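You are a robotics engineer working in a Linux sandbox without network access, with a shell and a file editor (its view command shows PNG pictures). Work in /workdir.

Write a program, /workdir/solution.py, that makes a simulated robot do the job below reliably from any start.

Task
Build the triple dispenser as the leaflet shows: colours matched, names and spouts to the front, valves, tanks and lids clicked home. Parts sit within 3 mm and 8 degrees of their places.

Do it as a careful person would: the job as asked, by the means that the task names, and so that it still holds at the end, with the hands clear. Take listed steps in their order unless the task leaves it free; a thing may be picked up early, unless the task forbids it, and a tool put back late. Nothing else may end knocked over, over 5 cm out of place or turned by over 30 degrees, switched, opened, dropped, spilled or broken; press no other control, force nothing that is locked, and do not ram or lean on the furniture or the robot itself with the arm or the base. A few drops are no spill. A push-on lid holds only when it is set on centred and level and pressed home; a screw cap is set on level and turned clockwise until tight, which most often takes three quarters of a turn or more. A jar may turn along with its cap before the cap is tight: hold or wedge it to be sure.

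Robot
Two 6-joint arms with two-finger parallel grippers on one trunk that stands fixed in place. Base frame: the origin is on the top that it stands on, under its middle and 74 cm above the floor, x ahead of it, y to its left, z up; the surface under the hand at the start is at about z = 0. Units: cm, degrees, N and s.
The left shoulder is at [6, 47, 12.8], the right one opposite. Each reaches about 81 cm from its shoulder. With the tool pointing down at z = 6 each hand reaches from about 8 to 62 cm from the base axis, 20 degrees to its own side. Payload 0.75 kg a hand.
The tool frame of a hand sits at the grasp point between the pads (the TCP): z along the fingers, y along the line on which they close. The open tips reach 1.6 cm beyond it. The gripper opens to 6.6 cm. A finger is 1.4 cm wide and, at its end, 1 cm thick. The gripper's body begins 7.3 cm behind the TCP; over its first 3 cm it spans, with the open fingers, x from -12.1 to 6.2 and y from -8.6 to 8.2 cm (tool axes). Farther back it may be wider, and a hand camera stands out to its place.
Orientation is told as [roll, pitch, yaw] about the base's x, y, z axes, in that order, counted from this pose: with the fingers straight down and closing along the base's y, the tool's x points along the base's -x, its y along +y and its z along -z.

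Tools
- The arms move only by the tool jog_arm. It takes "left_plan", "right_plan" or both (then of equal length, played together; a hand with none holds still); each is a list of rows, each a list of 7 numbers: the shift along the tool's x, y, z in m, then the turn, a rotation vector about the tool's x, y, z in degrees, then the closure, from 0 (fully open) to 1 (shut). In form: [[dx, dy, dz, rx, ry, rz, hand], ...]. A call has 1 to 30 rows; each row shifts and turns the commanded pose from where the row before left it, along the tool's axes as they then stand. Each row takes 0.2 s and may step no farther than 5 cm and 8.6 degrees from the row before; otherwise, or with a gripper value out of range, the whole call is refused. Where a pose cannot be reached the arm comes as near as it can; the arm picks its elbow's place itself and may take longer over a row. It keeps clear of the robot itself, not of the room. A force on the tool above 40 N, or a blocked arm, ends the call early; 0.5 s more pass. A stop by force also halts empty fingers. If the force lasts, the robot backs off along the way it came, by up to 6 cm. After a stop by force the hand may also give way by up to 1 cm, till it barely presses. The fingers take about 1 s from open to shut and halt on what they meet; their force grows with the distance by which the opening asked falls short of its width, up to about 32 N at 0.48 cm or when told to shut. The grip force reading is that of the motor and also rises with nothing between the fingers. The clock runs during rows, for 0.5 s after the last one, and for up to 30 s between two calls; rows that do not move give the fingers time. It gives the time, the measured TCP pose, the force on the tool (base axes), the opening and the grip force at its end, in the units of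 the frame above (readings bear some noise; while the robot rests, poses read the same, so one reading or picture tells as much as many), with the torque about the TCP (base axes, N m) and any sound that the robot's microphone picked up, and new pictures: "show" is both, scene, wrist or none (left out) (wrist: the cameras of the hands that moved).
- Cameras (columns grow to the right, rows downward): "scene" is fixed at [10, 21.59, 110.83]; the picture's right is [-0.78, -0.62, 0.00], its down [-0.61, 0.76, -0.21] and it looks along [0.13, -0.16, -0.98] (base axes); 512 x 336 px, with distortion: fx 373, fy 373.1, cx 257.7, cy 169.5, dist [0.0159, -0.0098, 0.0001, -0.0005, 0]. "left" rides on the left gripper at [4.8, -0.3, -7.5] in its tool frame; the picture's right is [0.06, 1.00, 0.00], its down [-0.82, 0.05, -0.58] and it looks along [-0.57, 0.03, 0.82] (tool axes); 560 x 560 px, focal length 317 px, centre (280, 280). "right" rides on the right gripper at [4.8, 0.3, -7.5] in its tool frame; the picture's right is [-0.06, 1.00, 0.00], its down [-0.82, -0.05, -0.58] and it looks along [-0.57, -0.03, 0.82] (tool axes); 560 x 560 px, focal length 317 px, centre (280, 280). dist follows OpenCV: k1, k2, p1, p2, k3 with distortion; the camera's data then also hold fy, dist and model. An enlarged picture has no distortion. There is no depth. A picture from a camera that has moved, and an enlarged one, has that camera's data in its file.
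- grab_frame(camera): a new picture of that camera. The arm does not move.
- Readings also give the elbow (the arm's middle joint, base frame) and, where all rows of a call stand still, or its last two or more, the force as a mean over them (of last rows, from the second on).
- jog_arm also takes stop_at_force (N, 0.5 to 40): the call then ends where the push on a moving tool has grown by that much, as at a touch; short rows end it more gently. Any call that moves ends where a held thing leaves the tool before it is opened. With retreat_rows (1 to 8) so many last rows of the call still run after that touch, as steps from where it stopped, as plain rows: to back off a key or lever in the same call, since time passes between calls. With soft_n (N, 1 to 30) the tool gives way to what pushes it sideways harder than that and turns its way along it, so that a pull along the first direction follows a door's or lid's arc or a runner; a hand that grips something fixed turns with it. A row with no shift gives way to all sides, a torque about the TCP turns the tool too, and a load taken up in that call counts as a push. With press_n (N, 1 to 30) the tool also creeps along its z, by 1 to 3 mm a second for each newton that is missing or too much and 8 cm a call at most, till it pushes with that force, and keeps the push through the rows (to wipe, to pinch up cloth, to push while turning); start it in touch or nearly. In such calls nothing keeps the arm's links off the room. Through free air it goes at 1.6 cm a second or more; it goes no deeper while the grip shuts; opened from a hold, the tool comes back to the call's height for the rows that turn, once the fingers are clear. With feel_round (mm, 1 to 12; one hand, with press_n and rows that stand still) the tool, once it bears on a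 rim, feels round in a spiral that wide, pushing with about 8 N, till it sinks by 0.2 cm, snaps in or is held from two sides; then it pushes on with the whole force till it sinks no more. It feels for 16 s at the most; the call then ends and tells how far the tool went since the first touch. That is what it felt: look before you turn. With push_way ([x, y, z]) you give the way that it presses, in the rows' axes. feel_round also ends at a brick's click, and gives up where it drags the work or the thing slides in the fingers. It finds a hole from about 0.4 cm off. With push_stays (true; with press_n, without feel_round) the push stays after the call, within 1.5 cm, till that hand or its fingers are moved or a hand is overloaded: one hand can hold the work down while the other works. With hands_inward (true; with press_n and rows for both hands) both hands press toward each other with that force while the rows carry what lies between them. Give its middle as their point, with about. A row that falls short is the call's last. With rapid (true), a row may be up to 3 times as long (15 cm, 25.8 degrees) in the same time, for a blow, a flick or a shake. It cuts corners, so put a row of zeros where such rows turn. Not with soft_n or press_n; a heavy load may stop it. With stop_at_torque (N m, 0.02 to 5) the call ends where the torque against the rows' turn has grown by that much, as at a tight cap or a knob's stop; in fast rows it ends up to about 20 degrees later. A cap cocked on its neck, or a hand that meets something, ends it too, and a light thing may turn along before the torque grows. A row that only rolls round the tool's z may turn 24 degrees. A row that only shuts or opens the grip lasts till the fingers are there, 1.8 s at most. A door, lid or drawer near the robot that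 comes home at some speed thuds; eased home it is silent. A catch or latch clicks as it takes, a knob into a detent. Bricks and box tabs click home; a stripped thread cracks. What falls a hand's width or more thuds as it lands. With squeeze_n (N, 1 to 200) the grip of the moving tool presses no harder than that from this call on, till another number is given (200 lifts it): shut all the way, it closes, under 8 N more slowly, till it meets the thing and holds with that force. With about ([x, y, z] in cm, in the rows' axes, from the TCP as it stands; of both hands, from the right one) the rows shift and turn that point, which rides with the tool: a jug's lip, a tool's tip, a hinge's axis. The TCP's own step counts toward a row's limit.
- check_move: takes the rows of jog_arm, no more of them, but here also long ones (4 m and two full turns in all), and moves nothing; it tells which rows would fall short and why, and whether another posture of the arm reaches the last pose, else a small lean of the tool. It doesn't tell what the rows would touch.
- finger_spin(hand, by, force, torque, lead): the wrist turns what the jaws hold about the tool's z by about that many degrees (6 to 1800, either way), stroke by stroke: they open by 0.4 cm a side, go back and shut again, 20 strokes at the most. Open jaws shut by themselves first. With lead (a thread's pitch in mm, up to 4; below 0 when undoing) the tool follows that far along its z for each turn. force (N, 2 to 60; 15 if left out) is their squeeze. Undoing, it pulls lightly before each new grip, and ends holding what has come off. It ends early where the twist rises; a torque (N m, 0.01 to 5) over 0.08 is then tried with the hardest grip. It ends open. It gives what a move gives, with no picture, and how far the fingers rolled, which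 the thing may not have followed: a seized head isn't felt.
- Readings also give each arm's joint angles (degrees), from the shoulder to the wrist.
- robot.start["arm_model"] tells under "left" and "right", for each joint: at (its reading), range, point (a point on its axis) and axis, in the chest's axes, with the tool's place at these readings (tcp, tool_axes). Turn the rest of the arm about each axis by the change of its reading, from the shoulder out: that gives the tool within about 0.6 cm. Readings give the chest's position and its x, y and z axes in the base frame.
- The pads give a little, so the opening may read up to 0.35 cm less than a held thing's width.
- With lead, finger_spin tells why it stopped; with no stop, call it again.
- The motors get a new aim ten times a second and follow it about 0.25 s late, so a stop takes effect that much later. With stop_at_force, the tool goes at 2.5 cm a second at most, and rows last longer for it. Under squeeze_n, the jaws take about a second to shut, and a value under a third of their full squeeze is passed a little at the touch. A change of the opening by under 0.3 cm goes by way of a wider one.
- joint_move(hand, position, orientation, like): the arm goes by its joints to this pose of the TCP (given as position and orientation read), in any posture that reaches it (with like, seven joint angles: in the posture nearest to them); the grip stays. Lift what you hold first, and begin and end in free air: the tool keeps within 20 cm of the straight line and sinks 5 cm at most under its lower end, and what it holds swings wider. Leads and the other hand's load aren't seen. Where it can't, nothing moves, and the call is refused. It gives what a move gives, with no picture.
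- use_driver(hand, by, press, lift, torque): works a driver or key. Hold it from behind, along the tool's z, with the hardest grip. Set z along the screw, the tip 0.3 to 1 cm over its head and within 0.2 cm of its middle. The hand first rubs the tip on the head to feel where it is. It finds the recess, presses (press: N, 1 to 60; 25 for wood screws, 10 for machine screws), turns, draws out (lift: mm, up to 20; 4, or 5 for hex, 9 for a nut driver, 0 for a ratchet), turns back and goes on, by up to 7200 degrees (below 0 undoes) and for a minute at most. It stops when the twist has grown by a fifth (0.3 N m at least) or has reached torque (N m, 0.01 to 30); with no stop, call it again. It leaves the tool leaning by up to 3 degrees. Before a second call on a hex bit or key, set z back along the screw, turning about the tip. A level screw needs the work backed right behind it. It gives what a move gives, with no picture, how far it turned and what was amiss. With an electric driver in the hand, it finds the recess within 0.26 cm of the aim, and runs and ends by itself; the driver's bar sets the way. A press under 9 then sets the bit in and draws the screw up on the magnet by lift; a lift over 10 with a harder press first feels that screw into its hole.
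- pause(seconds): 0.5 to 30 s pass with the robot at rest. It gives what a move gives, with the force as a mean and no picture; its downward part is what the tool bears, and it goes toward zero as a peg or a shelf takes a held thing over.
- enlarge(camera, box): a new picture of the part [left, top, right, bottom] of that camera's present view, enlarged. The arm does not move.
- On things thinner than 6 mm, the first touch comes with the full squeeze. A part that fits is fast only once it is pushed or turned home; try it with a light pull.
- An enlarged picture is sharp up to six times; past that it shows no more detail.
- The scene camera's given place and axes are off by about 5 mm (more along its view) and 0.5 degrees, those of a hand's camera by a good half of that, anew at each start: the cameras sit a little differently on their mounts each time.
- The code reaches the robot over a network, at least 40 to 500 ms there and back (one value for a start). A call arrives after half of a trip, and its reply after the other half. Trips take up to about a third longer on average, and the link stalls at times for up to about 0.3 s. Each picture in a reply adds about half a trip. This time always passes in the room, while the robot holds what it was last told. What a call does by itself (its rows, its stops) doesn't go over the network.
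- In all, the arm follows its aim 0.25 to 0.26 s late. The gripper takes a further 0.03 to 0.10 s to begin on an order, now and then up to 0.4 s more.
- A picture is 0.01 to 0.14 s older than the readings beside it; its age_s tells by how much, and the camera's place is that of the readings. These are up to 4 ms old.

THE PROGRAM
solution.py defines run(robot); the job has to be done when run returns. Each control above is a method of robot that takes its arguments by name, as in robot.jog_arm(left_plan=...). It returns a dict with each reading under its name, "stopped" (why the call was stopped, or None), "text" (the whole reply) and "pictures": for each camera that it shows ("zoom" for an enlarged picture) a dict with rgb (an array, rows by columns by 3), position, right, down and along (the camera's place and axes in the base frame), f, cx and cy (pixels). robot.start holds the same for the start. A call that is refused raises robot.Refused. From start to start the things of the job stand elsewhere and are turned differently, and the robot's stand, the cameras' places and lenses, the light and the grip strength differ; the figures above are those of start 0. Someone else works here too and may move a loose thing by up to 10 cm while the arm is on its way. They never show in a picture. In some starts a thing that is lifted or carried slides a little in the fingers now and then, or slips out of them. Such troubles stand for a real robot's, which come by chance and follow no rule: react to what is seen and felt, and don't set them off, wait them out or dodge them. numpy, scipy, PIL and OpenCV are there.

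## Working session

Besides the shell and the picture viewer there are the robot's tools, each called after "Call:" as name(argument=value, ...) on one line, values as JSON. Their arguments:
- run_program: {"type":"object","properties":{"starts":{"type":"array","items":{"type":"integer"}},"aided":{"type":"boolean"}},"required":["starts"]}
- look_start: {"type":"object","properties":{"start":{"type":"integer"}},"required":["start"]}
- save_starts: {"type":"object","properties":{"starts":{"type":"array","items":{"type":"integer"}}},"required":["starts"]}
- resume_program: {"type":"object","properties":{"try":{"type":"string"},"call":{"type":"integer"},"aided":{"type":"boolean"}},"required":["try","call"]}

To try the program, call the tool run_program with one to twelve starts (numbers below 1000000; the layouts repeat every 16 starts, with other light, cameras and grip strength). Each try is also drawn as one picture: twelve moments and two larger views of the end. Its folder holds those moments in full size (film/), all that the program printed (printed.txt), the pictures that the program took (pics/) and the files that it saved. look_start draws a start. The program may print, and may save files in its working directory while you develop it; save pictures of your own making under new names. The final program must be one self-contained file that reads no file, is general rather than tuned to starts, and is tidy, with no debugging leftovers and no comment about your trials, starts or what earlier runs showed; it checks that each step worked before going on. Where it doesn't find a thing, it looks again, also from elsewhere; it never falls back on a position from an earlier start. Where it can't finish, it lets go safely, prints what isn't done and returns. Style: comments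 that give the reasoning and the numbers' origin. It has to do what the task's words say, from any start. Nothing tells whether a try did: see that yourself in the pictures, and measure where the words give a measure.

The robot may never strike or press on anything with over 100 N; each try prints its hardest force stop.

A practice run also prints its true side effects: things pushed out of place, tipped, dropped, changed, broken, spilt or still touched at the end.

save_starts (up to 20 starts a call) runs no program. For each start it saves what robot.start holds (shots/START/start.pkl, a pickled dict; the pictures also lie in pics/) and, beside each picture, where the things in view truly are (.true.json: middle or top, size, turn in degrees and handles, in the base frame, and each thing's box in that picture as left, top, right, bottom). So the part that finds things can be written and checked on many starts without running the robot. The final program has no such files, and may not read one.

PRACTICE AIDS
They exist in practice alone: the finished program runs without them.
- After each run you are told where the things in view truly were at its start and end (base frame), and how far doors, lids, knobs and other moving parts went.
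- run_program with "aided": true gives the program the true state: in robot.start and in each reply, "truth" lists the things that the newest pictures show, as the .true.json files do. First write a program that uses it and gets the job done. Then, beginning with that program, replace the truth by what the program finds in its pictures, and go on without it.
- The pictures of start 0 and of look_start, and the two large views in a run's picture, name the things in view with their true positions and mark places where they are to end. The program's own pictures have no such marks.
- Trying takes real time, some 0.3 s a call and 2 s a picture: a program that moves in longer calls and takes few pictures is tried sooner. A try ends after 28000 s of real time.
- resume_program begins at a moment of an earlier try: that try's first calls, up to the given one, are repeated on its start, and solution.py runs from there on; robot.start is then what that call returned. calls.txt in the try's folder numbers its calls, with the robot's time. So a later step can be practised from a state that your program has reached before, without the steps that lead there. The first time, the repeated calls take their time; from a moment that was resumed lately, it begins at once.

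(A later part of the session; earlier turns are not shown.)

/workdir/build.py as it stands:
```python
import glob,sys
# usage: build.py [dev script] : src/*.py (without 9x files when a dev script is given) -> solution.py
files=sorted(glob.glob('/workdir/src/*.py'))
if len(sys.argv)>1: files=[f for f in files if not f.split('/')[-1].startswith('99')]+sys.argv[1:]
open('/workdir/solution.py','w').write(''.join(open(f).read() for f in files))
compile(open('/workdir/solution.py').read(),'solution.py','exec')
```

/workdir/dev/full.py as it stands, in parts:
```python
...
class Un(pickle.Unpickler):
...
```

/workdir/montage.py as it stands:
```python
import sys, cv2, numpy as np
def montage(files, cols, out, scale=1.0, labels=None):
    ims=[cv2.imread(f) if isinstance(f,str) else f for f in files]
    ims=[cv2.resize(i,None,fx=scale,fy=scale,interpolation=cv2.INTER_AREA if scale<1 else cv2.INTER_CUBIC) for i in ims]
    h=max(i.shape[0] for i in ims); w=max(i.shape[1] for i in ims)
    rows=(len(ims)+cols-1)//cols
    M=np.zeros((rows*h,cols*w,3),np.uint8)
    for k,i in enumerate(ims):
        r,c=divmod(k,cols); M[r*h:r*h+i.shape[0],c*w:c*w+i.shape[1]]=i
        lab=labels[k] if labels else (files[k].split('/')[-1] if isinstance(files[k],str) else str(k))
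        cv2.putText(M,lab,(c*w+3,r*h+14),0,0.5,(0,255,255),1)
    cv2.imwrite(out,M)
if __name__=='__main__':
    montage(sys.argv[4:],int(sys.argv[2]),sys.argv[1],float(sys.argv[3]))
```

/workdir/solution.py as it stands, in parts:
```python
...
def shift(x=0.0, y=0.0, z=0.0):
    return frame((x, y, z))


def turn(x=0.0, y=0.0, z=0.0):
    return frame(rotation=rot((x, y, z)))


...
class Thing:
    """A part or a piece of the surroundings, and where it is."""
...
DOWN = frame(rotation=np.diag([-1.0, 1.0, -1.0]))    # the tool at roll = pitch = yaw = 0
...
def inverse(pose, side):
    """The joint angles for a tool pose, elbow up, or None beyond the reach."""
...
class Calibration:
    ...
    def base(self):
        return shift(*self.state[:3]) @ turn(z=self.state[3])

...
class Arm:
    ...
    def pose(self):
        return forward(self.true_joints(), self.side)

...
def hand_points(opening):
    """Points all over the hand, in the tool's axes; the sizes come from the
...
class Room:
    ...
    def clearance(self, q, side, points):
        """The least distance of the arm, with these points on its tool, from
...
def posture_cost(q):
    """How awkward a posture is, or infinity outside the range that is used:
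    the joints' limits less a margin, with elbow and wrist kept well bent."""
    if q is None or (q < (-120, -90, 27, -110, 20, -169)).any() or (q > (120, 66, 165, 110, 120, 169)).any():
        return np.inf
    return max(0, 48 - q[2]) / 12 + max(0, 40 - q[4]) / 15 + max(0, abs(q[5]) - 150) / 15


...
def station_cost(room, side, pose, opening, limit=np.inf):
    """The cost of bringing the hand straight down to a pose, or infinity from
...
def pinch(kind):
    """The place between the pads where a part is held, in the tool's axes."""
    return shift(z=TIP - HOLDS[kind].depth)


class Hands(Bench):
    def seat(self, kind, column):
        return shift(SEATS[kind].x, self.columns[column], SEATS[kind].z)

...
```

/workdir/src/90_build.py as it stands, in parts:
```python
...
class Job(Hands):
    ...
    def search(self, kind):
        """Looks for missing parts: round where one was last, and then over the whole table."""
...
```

```bash
cd /workdir && grep -n -E "^ = |HEARD|over |pressed|^== (green|blue|orange) lid" runs/038_start121/detail.txt | awk -F: '$1>0' | sed -n '/green lid/,$p' | cut -c1-110 | head -120; cat runs/038_start121/printed.txt | cut -c1-200 | head -20
```

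```text
696:== green lid [41.33 -4.75] left tilt -16 cost 3.6 -> green t921 c613 [-49.94   0.40 104.20  -3.15  59.67  
738: = press_top green lid c651
740:  over left 0 [-50.15   9.67  80.96  -2.70  89.43   8.42]
749:   HEARD snap, pop, pop c660
751: = press_below green valve c661
753:  over left -40 [-69.84  -2.39 108.84  38.83  65.25 -87.11]
762:   HEARD snap c671
764:  pressed True
765: = press_below green valve c673
767:  over left -40 [-69.74  -2.01 108.72  39.31  64.71 -87.03]
781:  pressed False
782: = press_below orange valve c689
784:  over left -40 [-73.49  12.86  89.36  38.01  70.92 -86.29]
798:  pressed False
799: = press_below blue valve c705
801:  over left -40 [-63.87 -15.91 124.59  39.87  59.91 -83.99]
816:  pressed False
817: = press_below green valve c722
819:  over left -48 [-72.97  -1.68 111.99  49.09  64.96 -95.49]
834:  pressed False
835: = press_below orange valve c739
837:  over left -48 [-76.44  13.14  93.46  47.63  69.86 -94.61]
853:  pressed False
854: = press_below blue valve c757
856:  over left -48 [-68.73 -16.61 128.01  50.16  61.20 -94.47]
870:  pressed False
871: = press_below green tank c773
872: = press_below blue tank c774
874:  over left -32 [-42.12 -21.13 125.12   0.39  44.04  -5.39]
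885:   HEARD pop c786
890:  pressed False
891:   HEARD snap c790
892: = press_below blue valve c791
894:  over left -56 [ -71.85  -15.36  132.57   60.16   61.99 -104.41]
908:  pressed False
909: = press_below blue valve c807
911:  over left -40 [-64.06 -16.45 124.59  39.71  59.69 -83.61]
926:  pressed False
927: = press_below blue valve c824
929:  over left -48 [-67.59 -16.02 128.48  50.31  59.99 -94.06]
942:  pressed False
943: = press_below orange tank c839
944: = press_top orange lid c840
946:  over left 0 [-56.79  24.80  59.18  -2.29  96.71   1.40]
957:   HEARD pop c851
959: = press_below orange valve c852
961:  over left -56 [ -79.22   13.58   96.40   56.86   71.74 -102.88]
970:   HEARD snap c862
972:  pressed True
975:== blue lid [ 42.17 -30.55] right tilt 0 cost 5.8 -> [16.00 -6.00] t1316 c864 [ 76.29  22.29 100.32   0.00
1002:== blue lid [15.93 -5.95] left tilt 0 cost 1.8 -> blue t1361 c889 [-42.45  -0.85 104.48   0.00  76.37  -2
1041: = press_top blue lid c924
1043:  over left 0 [-41.45  -2.77  96.24  -2.81  86.41  -2.78]
1052:   HEARD snap c933
1055: = press_below orange valve c934
1057:  over left -40 [-73.64  13.91  88.31  37.70  71.50 -86.51]
1072:  pressed False
1073: = press_below blue valve c951
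1075:  over left -56 [ -71.38  -16.94  132.21   60.62   62.10 -104.24]
1090:  pressed False
1091: = press_below green valve c968
1093:  over left -56 [ -76.17   -0.54  115.79   58.99   66.44 -105.83]
1107:  pressed False
1108: = press_below orange valve c984
1110:  over left -48 [-76.46  13.49  92.65  47.63  69.97 -94.27]
1125:  pressed False
1126: = press_below blue valve c1001
1128:  over left -40 [-63.97 -16.70 123.51  38.98  60.66 -82.71]
1143:  pressed False
1144: = press_below green valve c1018
1146:  over left -40 [-69.54  -1.72 108.97  38.97  64.77 -86.71]
1162:  pressed False
1163: = press_below blue tank c1036
1165:  over left -32 [-43.13 -21.86 124.77   0.94  44.44  -6.86]
1174:   HEARD pop c1046
1181:  pressed False
1182:   HEARD pop, snap c1052
1183:   HEARD pop c1053
1184: = press_below blue valve c1053
1186:  over left -48 [-67.62 -17.08 128.52  49.13  60.83 -92.54]
1195:   HEARD snap c1063
1197:  pressed True
1198: = press_below blue valve c1065
1200:  over left -40 [-63.74 -16.63 124.16  39.15  60.55 -82.84]
1214:  pressed False
1215: = press_below blue valve c1081
1217:  over left -48 [-67.43 -16.44 128.14  50.22  60.17 -93.67]
1231:  pressed False
1232: = press_top blue lid c1097
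1234:  over left 0 [-41.06  -2.55  95.98  -2.38  85.85  -3.16]
1243:   HEARD pop c1106
1245:   HEARD snap c1107
1247: = press_below blue valve c1108
1249:  over left -56 [ -71.24  -16.34  131.97   60.48   62.26 -103.91]
1264:  pressed False
1265: = press_below blue valve c1125
1267:  over left -40 [-63.71 -16.61 124.34  39.72  60.25 -82.76]
1281:  pressed False
1282: = press_below blue valve c1141
1284:  over left -48 [-67.68 -17.44 127.51  49.14  61.32 -92.28]
1297:  pressed False
1298: = press_below orange tank c1156
1299: = press_below green tank c1157
base [31.62 15.12 -0.07 -0.04] n 18 least 17 fronts? 0 t 92.6
Trying again: the orange plate is not where it was.
Going on: no hand reaches the green tank.
Going on: no hand reaches the orange tank.
Going on: no hand reaches the orange tank.
Going on: no hand reaches the green tank.
Not done: 2 of the catches.
orange plate r0 TROUBLE c55 ; o.pla r0; g.pla l0; b.pla r0 relay; b.pla l0 sought; o.val l0 snap; b.val l0 snap; g.val l24 snap; sea l0; sea l0; sea l0; b.tan l0 | TOPt snap .; o.tan l0 | TOPt snap .;
owed 2 cpu 218
```

```bash
cd /workdir && sed -n '/== green valve/,/= press_below/p' runs/038_start122/detail.txt | cut -c1-150 | tail -42; cat runs/03[78]_*/detail.txt | grep HEARD | awk '{$NF="";print}' | sort | uniq -c
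```

```text
      fit 43 base True c190 241 0.96 [-0.05  0.01  0.05 -0.08  0.25  0.01] [0.02 0.01 0.02]
      fit 44 held c190 158 0.86 [-0.03  0.01  0.02 -0.01  0.16 -0.02] [0.01 0.01 0.01]
      held moved [ 0.02  0.01 -0.02  0.01  0.16  0.02] w 4.52
  approach (1.6,) from [-0.02 -0.24  4.60 -0.48  0.14 -0.42]
    c191 [ 0.02 -0.07  3.62 -0.07  0.16  0.12] F [ 5.60 -9.20  1.20] step [-0.06 -0.23  1.86  0.27 -1.32]
    c192 [-0.01  0.13  2.67  0.32  0.14  0.08] F [ 5.70 -9.70  0.60] step [-0.00 -0.06  1.40  0.03 -1.23]
    c193 [ 0.09 -0.02  2.55  0.01 -0.16  0.10] F [ 4.80 -8.00  0.90] step [-0.00  0.06  0.92 -0.11 -1.17]
    c194 [-0.01  0.10  1.95  0.22  0.03  0.19] F [ 5.00 -8.00  1.40] step [-0.00  0.01  0.88 -0.12 -0.80]
    c195 [-0.04  0.10  1.42  0.11  0.12  0.06] F [ 5.70 -8.60  0.50] step [-0.00  0.08  0.51 -0.09 -0.73]
      fit 45 base True c196 116 1.00 [-0.02 -0.01 -0.00 -0.01  0.07  0.00] [0.02 0.02 0.02]
      fit 46 held c196 285 0.81 [ 0.02  0.00  0.01  0.03 -0.33  0.00] [0.01 0.01 0.01]
      held moved [-0.01  0.00 -0.01 -0.03 -0.33 -0.01] w 4.52
  lower [0.50 0.37 0.60] from [-0.10  0.11  1.40  0.19 -0.14  0.05] drag 1.4
    c197 [-0.04  0.02  1.31 -0.04 -0.26 -0.01] F [ 5.00 -8.20  0.90] step [-0.00  0.12  0.47  0.04 -0.77]
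    c198 [-0.02 -0.07  0.97 -0.34 -0.36  0.03] F [ 5.10 -7.80  1.20] step [ 0.00  0.13  0.47  0.03 -0.61]
    c199 [-0.06 -0.02  0.61 -0.34 -0.37 -0.00] F [ 4.60 -8.30  0.40] step [ 0.00  0.15  0.43  0.08 -0.45]
    c200 [-0.00  0.06  0.62 -0.14 -0.58  0.01] F [-0.20  1.20 -1.50] step [-0.00  0.05  0.10  0.09 -0.15]
    c201 [-0.01  0.05  0.63 -0.14 -0.58  0.01] F [ 1.10 -1.10 -0.30] step [-0.00  0.05  0.10 -0.04 -0.20]
    c202 [ 0.01 -0.01  0.62 -0.24 -0.58  0.00] F [ 2.40 -3.20  0.10] step [ 0.00  0.06  0.11 -0.03 -0.21]
    c203 [ 0.04 -0.05  0.62 -0.45 -0.68  0.01] F [ 1.60 -2.80  0.40] step [-0.00  0.05  0.11 -0.01 -0.12]
    c204 [ 0.06 -0.10  0.48 -0.54 -0.79  0.03] F [ 3.80 -6.10  1.40] step [-0.00  0.06  0.10 -0.01 -0.04]
  lower [0.15 0.40] from [ 0.06 -0.10  0.48 -0.54 -0.79  0.03] drag 1.4
    c205 [ 0.07 -0.12  0.40 -0.65 -0.79  0.04] F [ 3.00 -4.50  1.90] step [-0.00  0.10  0.45  0.00 -0.55]
    c206 [ 0.09 -0.11  0.37 -0.66 -0.80 -0.15] F [ 3.20 -3.70  7.00] step [ 0.00  0.08  0.34  0.00 -0.42]
    c207 [ 0.10 -0.09  0.36 -0.66 -0.80 -0.15] F [ 1.60 -1.00  3.10] step [-0.00 -0.07 -0.30 -0.00  0.37]
  blocked
  press 12
    c208 [ 0.09 -0.09  0.34 -0.66 -0.80 -0.14] F [ 3.20 -3.50  6.00] step [-0.00  0.20  0.18 -0.00 -0.08]
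    c209 [ 0.08  0.02  0.07 -0.46 -0.71 -0.11] F [ 2.40 -3.50  2.60] step [-0.00  0.20  0.18 -0.00 -0.08]
  pressed True
  lower [0.15 0.40] from [ 0.08  0.02  0.07 -0.46 -0.71 -0.11] drag 1.4
  press 14
    c210 [ 0.08  0.02  0.03 -0.46 -0.72 -0.10] F [ 2.40 -3.40  3.10] step [-0.00  0.20  0.18 -0.01 -0.08]
    c211 [ 0.06  0.01  0.01 -0.46 -0.72 -0.10] F [0.20 0.40 2.70] step [-0.00  0.20  0.18 -0.01 -0.08]
    c212 [ 0.12  0.02 -0.06 -0.56 -0.82 -0.09] F [ 5.80 -8.40 12.90] step [-0.00  0.20  0.18 -0.01 -0.08]
    c213 [ 0.18  0.01 -0.09 -0.56 -1.02 -0.07] F [ 6.60 -9.00 13.20] step [-0.00  0.20  0.18 -0.01 -0.08]
    c214 [ 0.19  0.00 -0.09 -0.66 -1.03 -0.07] F [ 5.00 -6.30 12.80] step [-0.00  0.20  0.18 -0.01 -0.08]
    c215 [ 0.19  0.00 -0.09 -0.66 -1.02  0.03] F [ 2.70 -3.60 11.80] step [-0.00  0.20  0.18 -0.01 -0.08]
    c216 [ 0.19 -0.00 -0.10 -0.76 -1.03  0.03] F [  6.40 -10.10  17.70] step [-0.00  0.20  0.18 -0.01 -0.08]
  pressed False
DONE g.val l0 wedge1
 = press_below green valve c218
     17 HEARD pop 
      1 HEARD pop, pop 
      1 HEARD pop, snap 
     99 HEARD snap 
     19 HEARD snap, pop 
      1 HEARD snap, pop, pop 
```

```bash
cd /workdir && sed -n '/== .* valve/,$p' runs/038_start119/detail.txt | grep -v "^    c[0-9]" | cut -c1-170 | head -70; ls runs/038_start119/ | head -5; cat runs/038_start119/printed.txt | cut -c1-300
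```

```text
== orange valve [24.14 44.27] left tilt 0 cost 0.1 -> orange t268 c147 [-57.22  28.40  82.57   0.00  69.03 -57.64]
      fit 36 table c149 86 1.00 [ 0.11  0.01 -0.19 -0.11  0.05 -0.01] [0.03 0.02 0.05]
      fit 37 table c152 115 0.99 [ 0.07  0.00 -0.08 -0.27  0.26 -0.05] [0.02 0.02 0.02]
  approach (0.6,) from [-0.26  0.02  3.95 -0.15  0.06  0.15]
  lower [0.05 0.60 0.60] from [ 0.01 -0.00  0.59 -0.11  0.11 -0.09] drag 3.0
      fit 38 held c160 155 0.87 [ 0.02 -0.00  0.03 -0.12  1.09 -0.18] [0.02 0.01 0.01]
      held moved [-0.06  0.00 -0.03  0.12  1.09  0.18] w 4.5
      fit 39 base True c162 144 0.99 [-0.11  0.05 -0.13 -0.21  0.46  0.56] [0.02 0.02 0.02]
      fit 40 held c162 152 0.76 [-0.01  0.00 -0.00 -0.05  0.00 -0.03] [0.01 0.01 0.01]
      held moved [0.01 0.00 0.00 0.05 0.00 0.03] w 4.5
      fit 41 base True c165 192 0.98 [-0.03 -0.04 -0.01 -0.12  0.24  0.05] [0.02 0.02 0.02]
      fit 42 held c165 154 0.77 [ 0.00  0.00 -0.00 -0.01 -0.07 -0.00] [0.01 0.01 0.01]
      held moved [-0.00  0.00  0.00  0.01 -0.07  0.00] w 4.5
  approach (1.6,) from [-0.18 -0.23  4.03 -0.17 -0.23 -0.26]
      fit 43 base True c172 181 1.00 [ 0.00 -0.01 -0.01 -0.00  0.07 -0.06] [0.02 0.01 0.04]
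      fit 44 held c172 269 0.69 [ 0.03  0.01  0.02  0.11 -0.52 -0.00] [0.01 0.01 0.01]
      held moved [-0.01  0.00 -0.02 -0.11 -0.52  0.00] w 4.5
  lower [0.50 0.37 0.60] from [ 0.11  0.03  1.33  0.33 -1.46  0.44] drag 1.9
  lower [0.15 0.40] from [ 0.02 -0.05  0.51  0.34 -1.14  0.09] drag 1.9
  press 14
   HEARD snap c178
  pressed True
DONE o.val l0 x2 snap

== green valve [23.05 35.30] left tilt 0 cost 0.1 -> green t333 c186 [-50.77  16.49 101.79   0.00  61.72 -51.35]
      fit 45 table c188 84 1.00 [ 0.07  0.01 -0.12  0.06  0.23 -0.01] [0.03 0.02 0.05]
      fit 46 table c191 113 1.00 [ 0.12  0.01 -0.12  0.08  0.41  0.10] [0.02 0.02 0.03]
  approach (0.6,) from [-0.19 -0.10  4.12  0.19  0.24 -0.43]
  lower [0.05 0.60 0.60] from [-0.00  0.09  0.64 -0.19 -0.06 -0.04] drag 3.0
      fit 47 held c199 83 0.34 [-0.01  0.00 -0.01 -0.06  0.21 -0.06] [0.05 0.03 0.06]
      fit 48 sought c199 82 0.35 [-0.02 -0.00 -0.03 -0.17  0.54 -0.11] [0.06 0.04 0.06]
      held moved [ 0.00  0.00 -0.00  0.00  0.00  0.00] w 1.25
      fit 49 base True c201 243 0.82 [-0.06  0.03 -0.01 -0.06  0.43  0.09] [0.02 0.01 0.02]
      fit 50 held c201 75 0.29 [ 0.01  0.00  0.00 -0.01 -0.05  0.00] [0.03 0.01 0.03]
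      fit 51 sought c201 78 0.35 [ 0.10  0.01  0.19  0.03 -2.02  0.10] [0.07 0.04 0.08]
      held moved [ 0.00  0.00 -0.00  0.00  0.00  0.00] w 1.32
  approach (1.6,) from [ 0.25 -0.07  4.15 -0.44 -0.34 -0.30]
   TEXT c205 stopped in row 3 (left hand): the force on the tool passed its limit at 40 N (the readings are from after the stop); the commanded pose is now the measured o
TROUBLE the left arm ended early: stopped in row 3 (left hand): the force on the tool passed its limit at 40 N (the readings are from after the stop); the commanded pose 

== blue valve [20.49 52.14] left tilt 8 cost 0.8 -> blue t472 c246 [-38.88   9.97 111.67  -5.62  64.65 -36.77]
      fit 52 table c249 81 1.00 [ 0.10 -0.05 -0.14 -0.26 -0.04  0.02] [0.03 0.03 0.06]
      fit 53 table c252 112 1.00 [ 0.03 -0.05 -0.07 -0.49  0.26 -0.08] [0.02 0.02 0.03]
  approach (0.6,) from [ 0.25 -0.18  4.00 -0.26  0.07 -0.14]
  lower [0.05 0.60 0.60] from [-0.08  0.02  0.53  0.57  0.22  0.03] drag 3.3
      fit 54 held c260 161 0.90 [-0.06 -0.01 -0.01 -0.50  0.85  0.02] [0.01 0.01 0.01]
      held moved [0.03 0.01 0.02 0.50 0.85 0.05] w 4.48
      fit 55 base False c262 131 0.35 [-0.05  0.04 -0.04  0.08  0.08 -0.05] [0.02 0.05 0.12]
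      fit 56 held c262 161 0.98 [-0.02 -0.00  0.01 -0.07  0.19 -0.01] [0.01 0.01 0.01]
      held moved [ 0.01 -0.00 -0.01  0.07  0.19  0.02] w 4.48
  approach (1.6,) from [-0.12  0.07  4.01  0.58  0.03 -0.58]
      fit 57 base True c266 53 1.00 [-0.02  0.02  0.03  0.01  0.06  0.07] [0.02 0.02 0.05]
      fit 58 held c266 350 0.83 [ 0.00  0.01  0.00  0.13 -0.06 -0.06] [0.01 0.01 0.01]
      held moved [ 0.00  0.00 -0.00 -0.13 -0.06  0.04] w 4.52
  lower [0.50 0.37 0.60] from [-0.06 -0.02  1.47  0.81  0.02 -0.21] drag 2.3
  lower [0.15 0.40] from [-0.07  0.01  0.52  0.54 -0.45  0.12] drag 2.3
  press 14
   HEARD snap c273
  pressed True
DONE b.val l8 snap
calls.txt
detail.txt
film
film.png
o001.jpg
base [31.70 15.49 -0.03  0.56] n 18 least 16 fronts? 1 t 97.8
Trying again: the left arm ended early: stopped in row 3 (left hand): the force on the tool passed its limit at 40 N (the readings are from after the stop); the commanded pose is now the measured one.
Trying again: no valve is to be seen.
Trying again: no valve is to be seen.
Trying again: no valve is to be seen.
Trying again: no valve is to be seen.
Trying again: no valve is to be seen.
Trying again: no valve is to be seen.
Giving up: no valve is to be seen.
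Not done: green valve, blue seal, green seal, orange seal, blue tank, green tank, orange tank, blue strainer, green strainer, orange strainer, blue lid, green lid, orange lid.
o.pla r0 x2; g.pla r-24; b.pla l-8 x2 wedge1; o.val l0 x2 snap; green valve l0 TROUBLE c208 sought try sought; b.val l8 snap
owed 0 cpu 269
```

```bash
cd /workdir && grep -H -E "^TROUBLE" runs/0[23]*/detail.txt | sed 's/runs.//; s/.detail.txt//' | cut -c1-170; echo; grep -H -E "held moved" runs/03[2-8]*/detail.txt | sed 's/runs.//; s/.detail.txt//' | python3 -c "
import sys,re
for l in sys.stdin:
    v=[float(x) for x in re.findall(r'-?\d+\.\d+',l.split('moved')[1])]
    if max(map(abs,v[:3]))>0.25 or max(map(abs,v[3:6]))>4: print(l.strip()[:120])
"; grep -l thud runs/*/detail.txt | head
```

```text
020_start0:TROUBLE there is no clear way
020_start0:TROUBLE there is no room for the hand at the orange plate
020_start5:TROUBLE there is no room for the hand at the orange plate
020_start5:TROUBLE the right hand does not reach that far
020_start9:TROUBLE there is no clear way
020_start9:TROUBLE the blue plate does not go in
020_start9:TROUBLE the left arm was stopped: stopped in row 1 (left hand): the force on the tool passed its limit at 48 N (the readings are from after the stop); the comm
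032_start0:TROUBLE the right hand does not reach that far ['try', 'wedge1', 'try', 'wedge1']
032_start0:TROUBLE there is no clear way []
032_start0:TROUBLE the orange plate is not where it was []
032_start1:TROUBLE the blue plate is not where it was []
032_start12:TROUBLE there is no room for the hand at the blue valve []
032_start2:TROUBLE the orange plate does not go in ['try', 'wedge0', 'try', 'wedge0', 'try', 'wedge0', 'try', 'wedge1', 'try', 'wedge0', 'try', 'wedge0']
032_start2:TROUBLE the green plate is not where it was []
032_start2:TROUBLE the green plate does not go in ['try', 'wedge0', 'try', 'wedge0', 'try', 'wedge0', 'try', 'wedge0', 'try', 'wedge0', 'try', 'wedge1']
032_start4:TROUBLE the right hand met something on its way down []
032_start9:TROUBLE the left arm ended early: out of reach, approached as far as the arm can: row 7 (row 7: joint 6 at its end (1 is at the shoulder); short by 0.1 cm and 
032_start9:TROUBLE the left arm ended early: out of reach, approached as far as the arm can: row 1 (row 1: joint 6 at its end (1 is at the shoulder); short by 0.7 cm and 
032_start9:TROUBLE the left arm ended early: out of reach, approached as far as the arm can: row 1 (row 1: joint 6 at its end (1 is at the shoulder); short by 0.7 cm and 
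032_start9:TROUBLE the left arm ended early: out of reach, approached as far as the arm can: row 1 (row 1: joint 6 at its end (1 is at the shoulder); short by 0.6 cm and 
032_start9:TROUBLE the left arm ended early: out of reach, approached as far as the arm can: row 1 (row 1: joint 6 at its end (1 is at the shoulder); short by 0.1 cm and 
032_start9:TROUBLE the left arm ended early: out of reach, approached as far as the arm can: row 1 (row 1: joint 6 at its end (1 is at the shoulder); short by 0.2 cm and 
032_start9:TROUBLE the left arm ended early: out of reach, approached as far as the arm can: row 1 (row 1: joint 6 at its end (1 is at the shoulder); short by 0.6 cm and 
032_start9:TROUBLE the left arm ended early: out of reach, approached as far as the arm can: row 1 (row 1: joint 6 at its end (1 is at the shoulder); short by 0.7 cm and 
037_start104:TROUBLE the blue plate is not where it was []
038_start112:TROUBLE the left arm ended early: stopped in row 9 (left hand): the held thing left the tool; the commanded pose is now the measured one []
038_start112:TROUBLE the orange valve is not where it was []
038_start115:TROUBLE the green plate is not where it was []
038_start115:TROUBLE there is no room for the hand at the blue valve []
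038_start117:TROUBLE the left arm ended early: stopped in row 4 (left hand): the held thing left the tool; the commanded pose is now the measured one []
038_start119:TROUBLE the left arm ended early: stopped in row 3 (left hand): the force on the tool passed its limit at 40 N (the readings are from after the stop); the co
038_start121:TROUBLE the orange plate is not where it was []

035_start104:      held moved [-0.40 -0.00  0.07  0.02 -0.29  0.14] w 1.26
038_start112:      held moved [ 0.03  0.00 -0.09  0.24 -4.66  0.13] w 4.57
038_start112:      held moved [-0.01 -0.00  0.30  0.15 -0.00 -0.28] w 4.48
038_start122:      held moved [ 0.09 -0.01  0.47  0.23 -1.15 -0.21] w 4.45
```

```bash
cd /workdir && for s in 112 117; do echo "#### $s"; grep -B14 -A12 "held thing left" runs/038_start$s/detail.txt | grep -v "^    c[0-9]" | cut -c1-190; done; grep -n "left the tool" -r runs/038_start112/calls.txt runs/038_start117/calls.txt | cut -c1-300; sed -n 1,5p runs/038_start112/calls.txt | cut -c1-200
```

```text
#### 112

== green valve [32.32 31.00] left tilt 0 cost 0.1 -> green t210 c132 [-50.84  28.63  81.81   0.00  69.56 -50.97]
      fit 32 table c134 89 1.00 [ 0.01  0.00  0.07 -0.23  0.17  0.00] [0.03 0.02 0.05]
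      fit 33 table c136 117 1.00 [ 0.03 -0.04  0.01 -0.45  0.45 -0.05] [0.02 0.02 0.02]
  approach (0.6,) from [ 0.14 -0.36  4.11 -0.18 -0.28 -0.14]
  lower [0.05 0.60 0.60] from [ 0.04  0.10  0.60  0.36 -0.20 -0.01] drag 2.8
      fit 34 held c145 156 0.87 [-0.01  0.01  0.01 -0.15  1.46  0.22] [0.02 0.01 0.01]
      held moved [-0.04  0.01 -0.01  0.15  1.46 -0.22] w 4.49
   TEXT c146 stopped in row 9 (left hand): the held thing left the tool; the commanded pose is now the measured one []
TROUBLE the left arm ended early: stopped in row 9 (left hand): the held thing left the tool; the commanded pose is now the measured one []
SNAPSHOT valve 148
      fit 35 table c158 81 0.62 [-0.09 -0.16  0.23 -0.42 -0.25 -0.02] [0.03 0.04 0.08]
      fit 36 table c162 88 0.69 [-0.00 -0.12  0.12 -0.32 -0.12  0.06] [0.03 0.04 0.08]
      fit 37 table c165 90 0.58 [-0.09 -0.04  0.08 -0.51 -0.12  2.42] [0.05 0.03 0.07]

== blue valve [29.53 50.20] left tilt 0 cost 0.3 -> blue t289 c166 [-43.43  17.70  99.67   0.00  62.63 136.43]
      fit 38 table c168 100 1.00 [-0.05 -0.00 -0.06  0.29 -0.06 -0.01] [0.02 0.03 0.05]
      fit 39 table c170 140 0.96 [-0.04  0.04 -0.02  0.63 -0.12 -0.04] [0.01 0.02 0.02]
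  approach (0.6,) from [ 0.02  0.10  3.80 -1.00  0.12 -0.12]
#### 117
   HEARD snap c379
    push c379 [-0.06  0.14  1.56  0.76 -0.02 -0.13]
SECURED g.tan l0 | TOPt snap .

== blue tank [44.68 40.31] left tilt 0 cost 0.0 -> blue t649 c380 [-43.43  12.60  91.56   0.00  75.84  -3.82]
      fit 98 table c382 80 1.00 [ 0.07  0.01 -0.05  0.09 -0.03  0.10] [0.02 0.02 0.04]
      fit 99 table c384 92 1.00 [ 0.07  0.02 -0.02  0.19 -0.14 -0.16] [0.02 0.02 0.03]
  approach (0.6,) from [-0.03 -0.08  4.24 -0.23 -0.31 -0.12]
  lower [0.05 0.60 0.60] from [-0.02  0.01  0.69  0.16  0.18  0.12] drag 2.4
   TEXT c391 stopped in row 4 (left hand): the held thing left the tool; the commanded pose is now the measured one []
TROUBLE the left arm ended early: stopped in row 4 (left hand): the held thing left the tool; the commanded pose is now the measured one []

== blue tank [45.59 39.95] left tilt 0 cost 0.0 -> blue t673 c395 [-43.43  12.59  91.55   0.00  75.85  -3.82]
      fit 100 table c397 81 1.00 [ 0.06 -0.02 -0.05  0.08 -0.07 -0.62] [0.02 0.02 0.04]
      fit 101 table c399 93 0.99 [ 0.08  0.01 -0.04  0.18 -0.09  0.34] [0.02 0.02 0.03]
  approach (0.6,) from [-0.13  0.04  4.06  0.14 -0.05  0.37]
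  lower [0.05 0.60 0.60] from [-0.11 -0.00  0.66  0.15 -0.22  0.02] drag 2.7
1 3.8 s jog_arm
2 5.7 s jog_arm
3 5.7 s grab_frame
4 9.8 s jog_arm
5 9.9 s grab_frame
```

```bash
cd /workdir && grep -E "^== |^TROUBLE|^DONE" runs/038_start112/detail.txt | sed -n 7,24p | cut -c1-130; python3 montage.py v/m.png 3 0.6 runs/038_start112/o034.jpg runs/038_start112/o035.jpg runs/038_start112/o037.jpg; cat runs/038_start112/printed.txt | cut -c1-200 | head
```

```text
== green valve [32.32 31.00] left tilt 0 cost 0.1 -> green t210 c132 [-50.84  28.63  81.81   0.00  69.56 -50.97]
TROUBLE the left arm ended early: stopped in row 9 (left hand): the held thing left the tool; the commanded pose is now the measur
== blue valve [29.53 50.20] left tilt 0 cost 0.3 -> blue t289 c166 [-43.43  17.70  99.67   0.00  62.63 136.43]
DONE b.val l0 x2 snap
== blue tank [40.92 33.03] left tilt 0 cost 4.0 -> [19.00  0.00] t342 c199 [-74.54  29.85  77.54   0.00  72.61  -0.00]
DONE b.tan l0 relay 
== orange valve [42.00 39.95] left tilt 0 cost 0.1 -> orange t380 c223 [-56.49  43.53  55.53   0.00  80.95 -56.46]
TROUBLE the orange valve is not where it was []
== green valve [37.42 28.10] left tilt 0 cost 0.1 -> green t388 c227 [-50.85  28.75  81.78   0.00  69.47 -50.82]
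DONE g.val l0 snap
== orange valve [45.72 46.48] left tilt -8 cost 0.7 -> orange t424 c254 [-59.05  39.79  62.61   7.15  73.59 -60.87]
DONE o.val l-8 x2 snap
== seal [32.64 40.56] left tilt 0 cost 0.0 -> blue t464 c283 [-43.43  15.76  97.28   0.00  66.96  -3.48]
DONE sea l0 
== seal [16.89 18.87] left tilt 0 cost 0.0 -> green t503 c313 [-50.84  27.12  79.27   0.00  73.61   9.24]
DONE sea l0 
== seal [49.59  8.85] left tilt -8 cost 0.7 -> orange t542 c343 [-56.29  35.31  65.50  -0.56  71.21   3.95]
DONE sea l-8 
base [36.20 10.12 -0.15  0.41] n 18 least 17 fronts? 2 t 83.7
Trying again: the left arm ended early: stopped in row 9 (left hand): the held thing left the tool; the commanded pose is now the measured one.
Trying again: the orange valve is not where it was.
The dispenser is built.
o.pla r-24; g.pla r-24; b.pla l-24 wedge1; green valve l0 TROUBLE c148 ; b.val l0 x2 snap; b.tan l0 relay; orange valve l0 TROUBLE c227 ; g.val l0 snap; o.val l-8 x2 snap; sea l0; sea l0; sea l-8; b.t
owed 0 cpu 215
```

View /workdir/v/m.png

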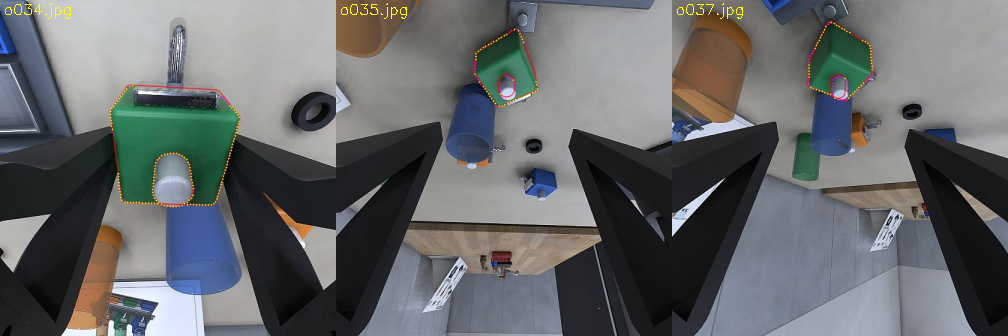

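```bash
cd /workdir && grep -B22 -A6 "HEARD pop, pop" runs/038_start116/detail.txt | cut -c1-150; cat runs/03[78]_*/detail.txt | python3 -c "
import sys,re,numpy as np
# first force after approach start vs later
first=[];prev=None;inapp=False;alls=[]
for l in sys.stdin:
    if l.startswith('  approach'): inapp=True;k=0;continue
    if l.startswith('    c') and inapp:
        F=[float(x) for x in re.findall(r'-?\d+\.\d+',l.split('F')[1].split('step')[0])]
        if len(F)==3: (first if k==0 else alls).append(F[2])
        k+=1
    elif not l.startswith('    c'): inapp=False
print(np.percentile(first,[0,1,50,99,100]),np.percentile(alls,[0,1,50,99,100]),len(first))
"
```

```text
      fit 131 table c532 116 0.97 [-0.05  0.01  0.06  0.10 -0.11  0.06] [0.04 0.02 0.04]
      fit 132 table c535 133 0.98 [-0.02  0.02  0.03  0.10  0.03  0.04] [0.04 0.02 0.03]
  approach (0.6,) from [-0.07  0.01  4.12  0.15 -0.10  0.29]
    c536 [-0.02 -0.00  3.25  0.09 -0.08  0.44] F [-0.90  0.20  3.00] step [ 0.01  1.64  0.89 -1.53 -1.69]
    c537 [ 0.06 -0.11  2.39 -0.28 -0.09 -0.32] F [0.10 0.40 3.00] step [ 0.00  1.72  0.81 -1.53 -1.70]
    c538 [-0.07  0.02  1.39  0.02  0.05  0.05] F [-0.60  0.50  2.90] step [ 0.00  1.66  0.87 -1.62 -2.08]
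    c539 [-0.12  0.04  0.65  0.14  0.07  0.18] F [-0.90  0.40  3.60] step [ 0.00  1.69  0.73 -2.02 -1.57]
  lower [0.05 0.60 0.60] from [-0.12  0.04  0.65  0.14  0.07  0.18] drag 3.6
    c540 [-0.02 -0.08  0.04 -0.27  0.09  0.19] F [-0.80  0.30  2.90] step [-0.00  1.44  0.49 -1.81 -1.09]
      fit 133 held c543 128 0.63 [ 0.10  0.01  0.05  0.19 -0.38 -0.07] [0.07 0.02 0.03]
      held moved [-0.10 -0.00  0.00 -0.13 -0.38  0.16] w 4.44
      fit 134 base True c545 121 0.95 [-0.04 -0.00 -0.04  0.03  0.26 -0.01] [0.03 0.03 0.04]
      fit 135 held c545 126 0.67 [-0.02  0.01 -0.02  0.05  0.13 -0.01] [0.05 0.01 0.02]
      held moved [ 0.02  0.00  0.01 -0.04  0.13  0.04] w 4.47
  approach (2.8,) from [ 0.10  0.08  3.75 -1.35  0.55  0.22]
    c546 [ 0.08  0.14  1.86 -2.10  1.09  0.31] F [3.20 6.40 2.50] step [ 0.06 -1.45  4.40  0.05 -3.10]
      fit 136 base True c547 131 0.89 [ 0.01  0.03 -0.03  0.06  0.13 -0.04] [0.02 0.03 0.03]
      fit 137 held c547 130 0.68 [-0.00  0.00  0.00  0.04  0.03 -0.01] [0.04 0.01 0.02]
      held moved [ 0.00  0.00 -0.00 -0.03  0.03  0.03] w 4.47
  lower [1.70 0.37 0.60] from [ 0.06  0.11  1.86 -2.20  1.10  0.37] drag 2.5
    c548 [ 0.04  0.12  1.66 -2.23  1.16  0.33] F [3.80 7.80 2.80] step [-0.00 -0.17  0.38 -0.01 -0.13]
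  lower [1.25 0.40] from [ 0.04  0.12  1.66 -2.23  1.16  0.33] drag 2.5
   HEARD pop, pop c549
    c549 [ 0.04  0.08  0.86 -2.56  1.37  0.38] F [4.50 8.40 3.00] step [ 0.00 -0.24  1.21 -0.01 -0.97]
DONE str r-32 pop, pop
      fit 138 base True c552 108 0.89 [ 0.04 -0.01 -0.05 -0.13  0.08  0.08] [0.02 0.04 0.07]
      fit 139 seated 0.11721535602905786 c552 135 0.93 [ 0.02 -0.03  0.07  0.18  0.15  0.16] [0.05 0.02 0.04]
 = press_below green valve c552
      fit 140 base True c554 114 0.92 [ 0.11  0.11  0.15  0.36 -0.07  0.08] [0.06 0.04 0.16]
[-1.1  0.1  2.3  3.2 32.6] [-1.6  -0.14  2.2   3.2  33.8 ] 517
```

```bash
cd /workdir && cat > st1.py <<'E'
import sys,re,glob,collections,numpy as np
D=collections.defaultdict(list); W=collections.defaultdict(list)
for f in sys.argv[1:]:
    for l in open(f):
        if l.startswith('=='): kind=re.search(r'(plate|valve|seal|tank|strainer|lid)',l).group(1)
        m=re.match(r'\s+fit (\d+) held c\d+ (\d+) ([\d.]+)',l)
        if m:
            D[kind].append(float(m.group(3)))
            if float(m.group(3))<0.5: print(f[5:-11],kind,l.strip()[:50])
        m=re.search(r'held moved .* w ([\d.]+)',l)
        if m: W[kind].append(float(m.group(1)))
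for k in D: print(k,len(D[k]),np.percentile(D[k],[0,2,10,50]).round(2),np.percentile(W[k],[0,5,50,95,100]).round(2))
E
python3 st1.py runs/03[678]_*/detail.txt
```

```text
038_start117 plate fit 23 held c106 159 0.48 [ 0.02 -0.01  0.05  0.17
038_start119 valve fit 47 held c199 83 0.34 [-0.01  0.00 -0.01 -0.06 
038_start119 valve fit 50 held c201 75 0.29 [ 0.01  0.00  0.00 -0.01 
038_start121 plate fit 36 held c162 141 0.48 [-0.00  0.01  0.05 -0.22
plate 118 [0.48 0.54 0.64 0.82] [1.24 1.25 1.29 5.27 5.31]
valve 115 [0.29 0.58 0.69 0.81] [1.25 4.47 4.5  4.55 4.57]
seal 102 [0.51 0.91 1.   1.  ] [2.41 2.41 2.46 2.51 2.51]
strainer 100 [0.5  0.54 0.61 0.71] [4.43 4.45 4.55 4.62 4.64]
tank 94 [0.86 0.88 0.9  0.94] [4.64 4.66 4.7  4.74 4.74]
lid 107 [0.77 0.78 0.8  0.87] [5.25 5.26 5.33 5.35 5.38]
```

```bash
cd /workdir && python3 build.py dev/full.py && cat > t3.py <<'E'
import sys
exec(open('/workdir/solution.py').read())
def load(path):
    u=Un(open(path,'rb')); u.robot=None; return u.load()[0]
job=load(sys.argv[1])
job.guard=lambda s,p:0.0
for c in job.columns:
    t=Thing('lid',c,job.seat('lid',c)); t.column=c; job.fitted.append(t)
job.loose=[]
room=job.room()
for part in [p for p in job.fitted if p.kind=='tank']:
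  for h,op in ((2.2,6.6),(0.9,6.6),(0.9,6.0)):
    point=pinch('tank')[:3,3]; out=[]
    for tilt in (-32,-40,-48,-56,-64):
        o=shift(0,0,h)@turn(y=tilt)@DOWN@shift(*-point); pose=shift(z=.6)@job.calibration.base()@part.pose@o
        q=inverse(pose,'left'); out.append('%d: %.1f/%.2f/%.1f'%(tilt,posture_cost(q),room.clearance(q,'left',hand_points(op))[0],station_cost(room,'left',pose,op)))
    print(part,h,op,out)
E
cd /tmp && python3 /workdir/t3.py /workdir/runs/038_start121/state_lid.pkl
```

```text
blue tank 2.2 6.6 ['-32: 1.1/0.52/2.7', '-40: inf/0.55/inf', '-48: inf/0.63/inf', '-56: inf/0.87/inf', '-64: inf/1.00/inf']
blue tank 0.9 6.6 ['-32: 1.3/-0.16/inf', '-40: inf/0.39/inf', '-48: inf/0.43/inf', '-56: inf/0.50/inf', '-64: inf/0.65/inf']
blue tank 0.9 6.0 ['-32: 1.3/-0.16/inf', '-40: inf/0.18/inf', '-48: inf/0.25/inf', '-56: inf/0.37/inf', '-64: inf/0.50/inf']
orange tank 2.2 6.6 ['-32: 0.8/-0.89/inf', '-40: inf/-1.12/inf', '-48: inf/-1.84/inf', '-56: inf/-1.89/inf', '-64: inf/-2.38/inf']
orange tank 0.9 6.6 ['-32: 0.9/-1.21/inf', '-40: inf/-1.96/inf', '-48: inf/-2.28/inf', '-56: inf/-1.97/inf', '-64: inf/-2.38/inf']
orange tank 0.9 6.0 ['-32: 0.9/-1.21/inf', '-40: inf/-1.96/inf', '-48: inf/-2.28/inf', '-56: inf/-1.97/inf', '-64: inf/-2.38/inf']
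green tank 2.2 6.6 ['-32: 0.9/-0.89/inf', '-40: inf/-1.12/inf', '-48: inf/-1.84/inf', '-56: inf/-1.89/inf', '-64: inf/-2.38/inf']
green tank 0.9 6.6 ['-32: 1.1/-1.21/inf', '-40: inf/-1.96/inf', '-48: inf/-2.28/inf', '-56: inf/-1.96/inf', '-64: inf/-2.38/inf']
green tank 0.9 6.0 ['-32: 1.1/-1.21/inf', '-40: inf/-1.96/inf', '-48: inf/-2.28/inf', '-56: inf/-1.96/inf', '-64: inf/-2.38/inf']
```

```bash
cd /workdir && sed -i 's/@job.calibration.base()@part.pose@o/@job.calibration.base()@job.seat("tank",part.column)@o/' t3.py && cd /tmp && python3 /workdir/t3.py /workdir/runs/038_start121/state_lid.pkl && python3 /workdir/t3.py /workdir/runs/038_start116/state_lid.pkl
```

```text
blue tank 2.2 6.6 ['-32: 0.0/-0.49/inf', '-40: 0.0/-0.31/inf', '-48: 0.0/0.07/inf', '-56: 0.0/0.44/2.4', '-64: 0.0/0.87/1.7']
blue tank 0.9 6.6 ['-32: 0.0/-0.32/inf', '-40: 0.0/-0.20/inf', '-48: 0.0/0.10/inf', '-56: 0.0/0.63/2.2', '-64: 0.0/1.01/1.5']
blue tank 0.9 6.0 ['-32: 0.0/-0.19/inf', '-40: 0.0/-0.04/inf', '-48: 0.0/0.34/2.4', '-56: 0.0/0.71/2.2', '-64: 0.0/0.71/2.1']
orange tank 2.2 6.6 ['-32: 0.0/-0.49/inf', '-40: 0.0/-0.31/inf', '-48: 0.0/0.07/inf', '-56: 0.0/0.44/2.4', '-64: 0.0/0.87/1.7']
orange tank 0.9 6.6 ['-32: 0.0/-0.32/inf', '-40: 0.0/-0.20/inf', '-48: 0.0/0.10/inf', '-56: 0.0/0.63/2.2', '-64: 0.0/1.00/1.5']
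orange tank 0.9 6.0 ['-32: 0.0/-0.19/inf', '-40: 0.0/-0.04/inf', '-48: 0.0/0.34/2.4', '-56: 0.0/0.70/2.2', '-64: 0.0/0.70/2.1']
green tank 2.2 6.6 ['-32: 0.0/-0.49/inf', '-40: 0.0/-0.31/inf', '-48: 0.0/0.07/inf', '-56: 0.0/0.44/2.4', '-64: 0.0/0.87/1.7']
green tank 0.9 6.6 ['-32: 0.0/-0.32/inf', '-40: 0.0/-0.20/inf', '-48: 0.0/0.10/inf', '-56: 0.0/0.63/2.2', '-64: 0.0/1.00/1.5']
green tank 0.9 6.0 ['-32: 0.0/-0.19/inf', '-40: 0.0/-0.04/inf', '-48: 0.0/0.34/2.4', '-56: 0.0/0.70/2.2', '-64: 0.0/0.70/2.1']
blue tank 2.2 6.6 ['-32: 0.0/-0.49/inf', '-40: 0.0/-0.31/inf', '-48: 0.0/0.07/inf', '-56: 0.0/0.44/2.4', '-64: 0.0/0.87/1.7']
blue tank 0.9 6.6 ['-32: 0.0/-0.32/inf', '-40: 0.0/-0.20/inf', '-48: 0.0/0.10/inf', '-56: 0.0/0.63/2.2', '-64: 0.0/1.00/1.5']
blue tank 0.9 6.0 ['-32: 0.0/-0.19/inf', '-40: 0.0/-0.04/inf', '-48: 0.0/0.34/2.4', '-56: 0.0/0.70/2.2', '-64: 0.0/0.70/2.1']
green tank 2.2 6.6 ['-32: 0.0/-0.49/inf', '-40: 0.0/-0.31/inf', '-48: 0.0/0.07/inf', '-56: 0.0/0.44/2.4', '-64: 0.0/0.87/1.7']
green tank 0.9 6.6 ['-32: 0.0/-0.32/inf', '-40: 0.0/-0.20/inf', '-48: 0.0/0.10/inf', '-56: 0.0/0.63/2.2', '-64: 0.0/1.01/1.5']
green tank 0.9 6.0 ['-32: 0.0/-0.19/inf', '-40: 0.0/-0.04/inf', '-48: 0.0/0.34/2.4', '-56: 0.0/0.71/2.2', '-64: 0.0/0.71/2.1']
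orange tank 2.2 6.6 ['-32: 0.0/-0.49/inf', '-40: 0.0/-0.31/inf', '-48: 0.0/0.07/inf', '-56: 0.0/0.44/2.4', '-64: 0.0/0.87/1.7']
orange tank 0.9 6.6 ['-32: 0.0/-0.32/inf', '-40: 0.0/-0.20/inf', '-48: 0.0/0.10/inf', '-56: 0.0/0.63/2.2', '-64: 0.0/1.01/1.5']
orange tank 0.9 6.0 ['-32: 0.0/-0.19/inf', '-40: 0.0/-0.04/inf', '-48: 0.0/0.34/2.4', '-56: 0.0/0.71/2.2', '-64: 0.0/0.71/2.1']
```

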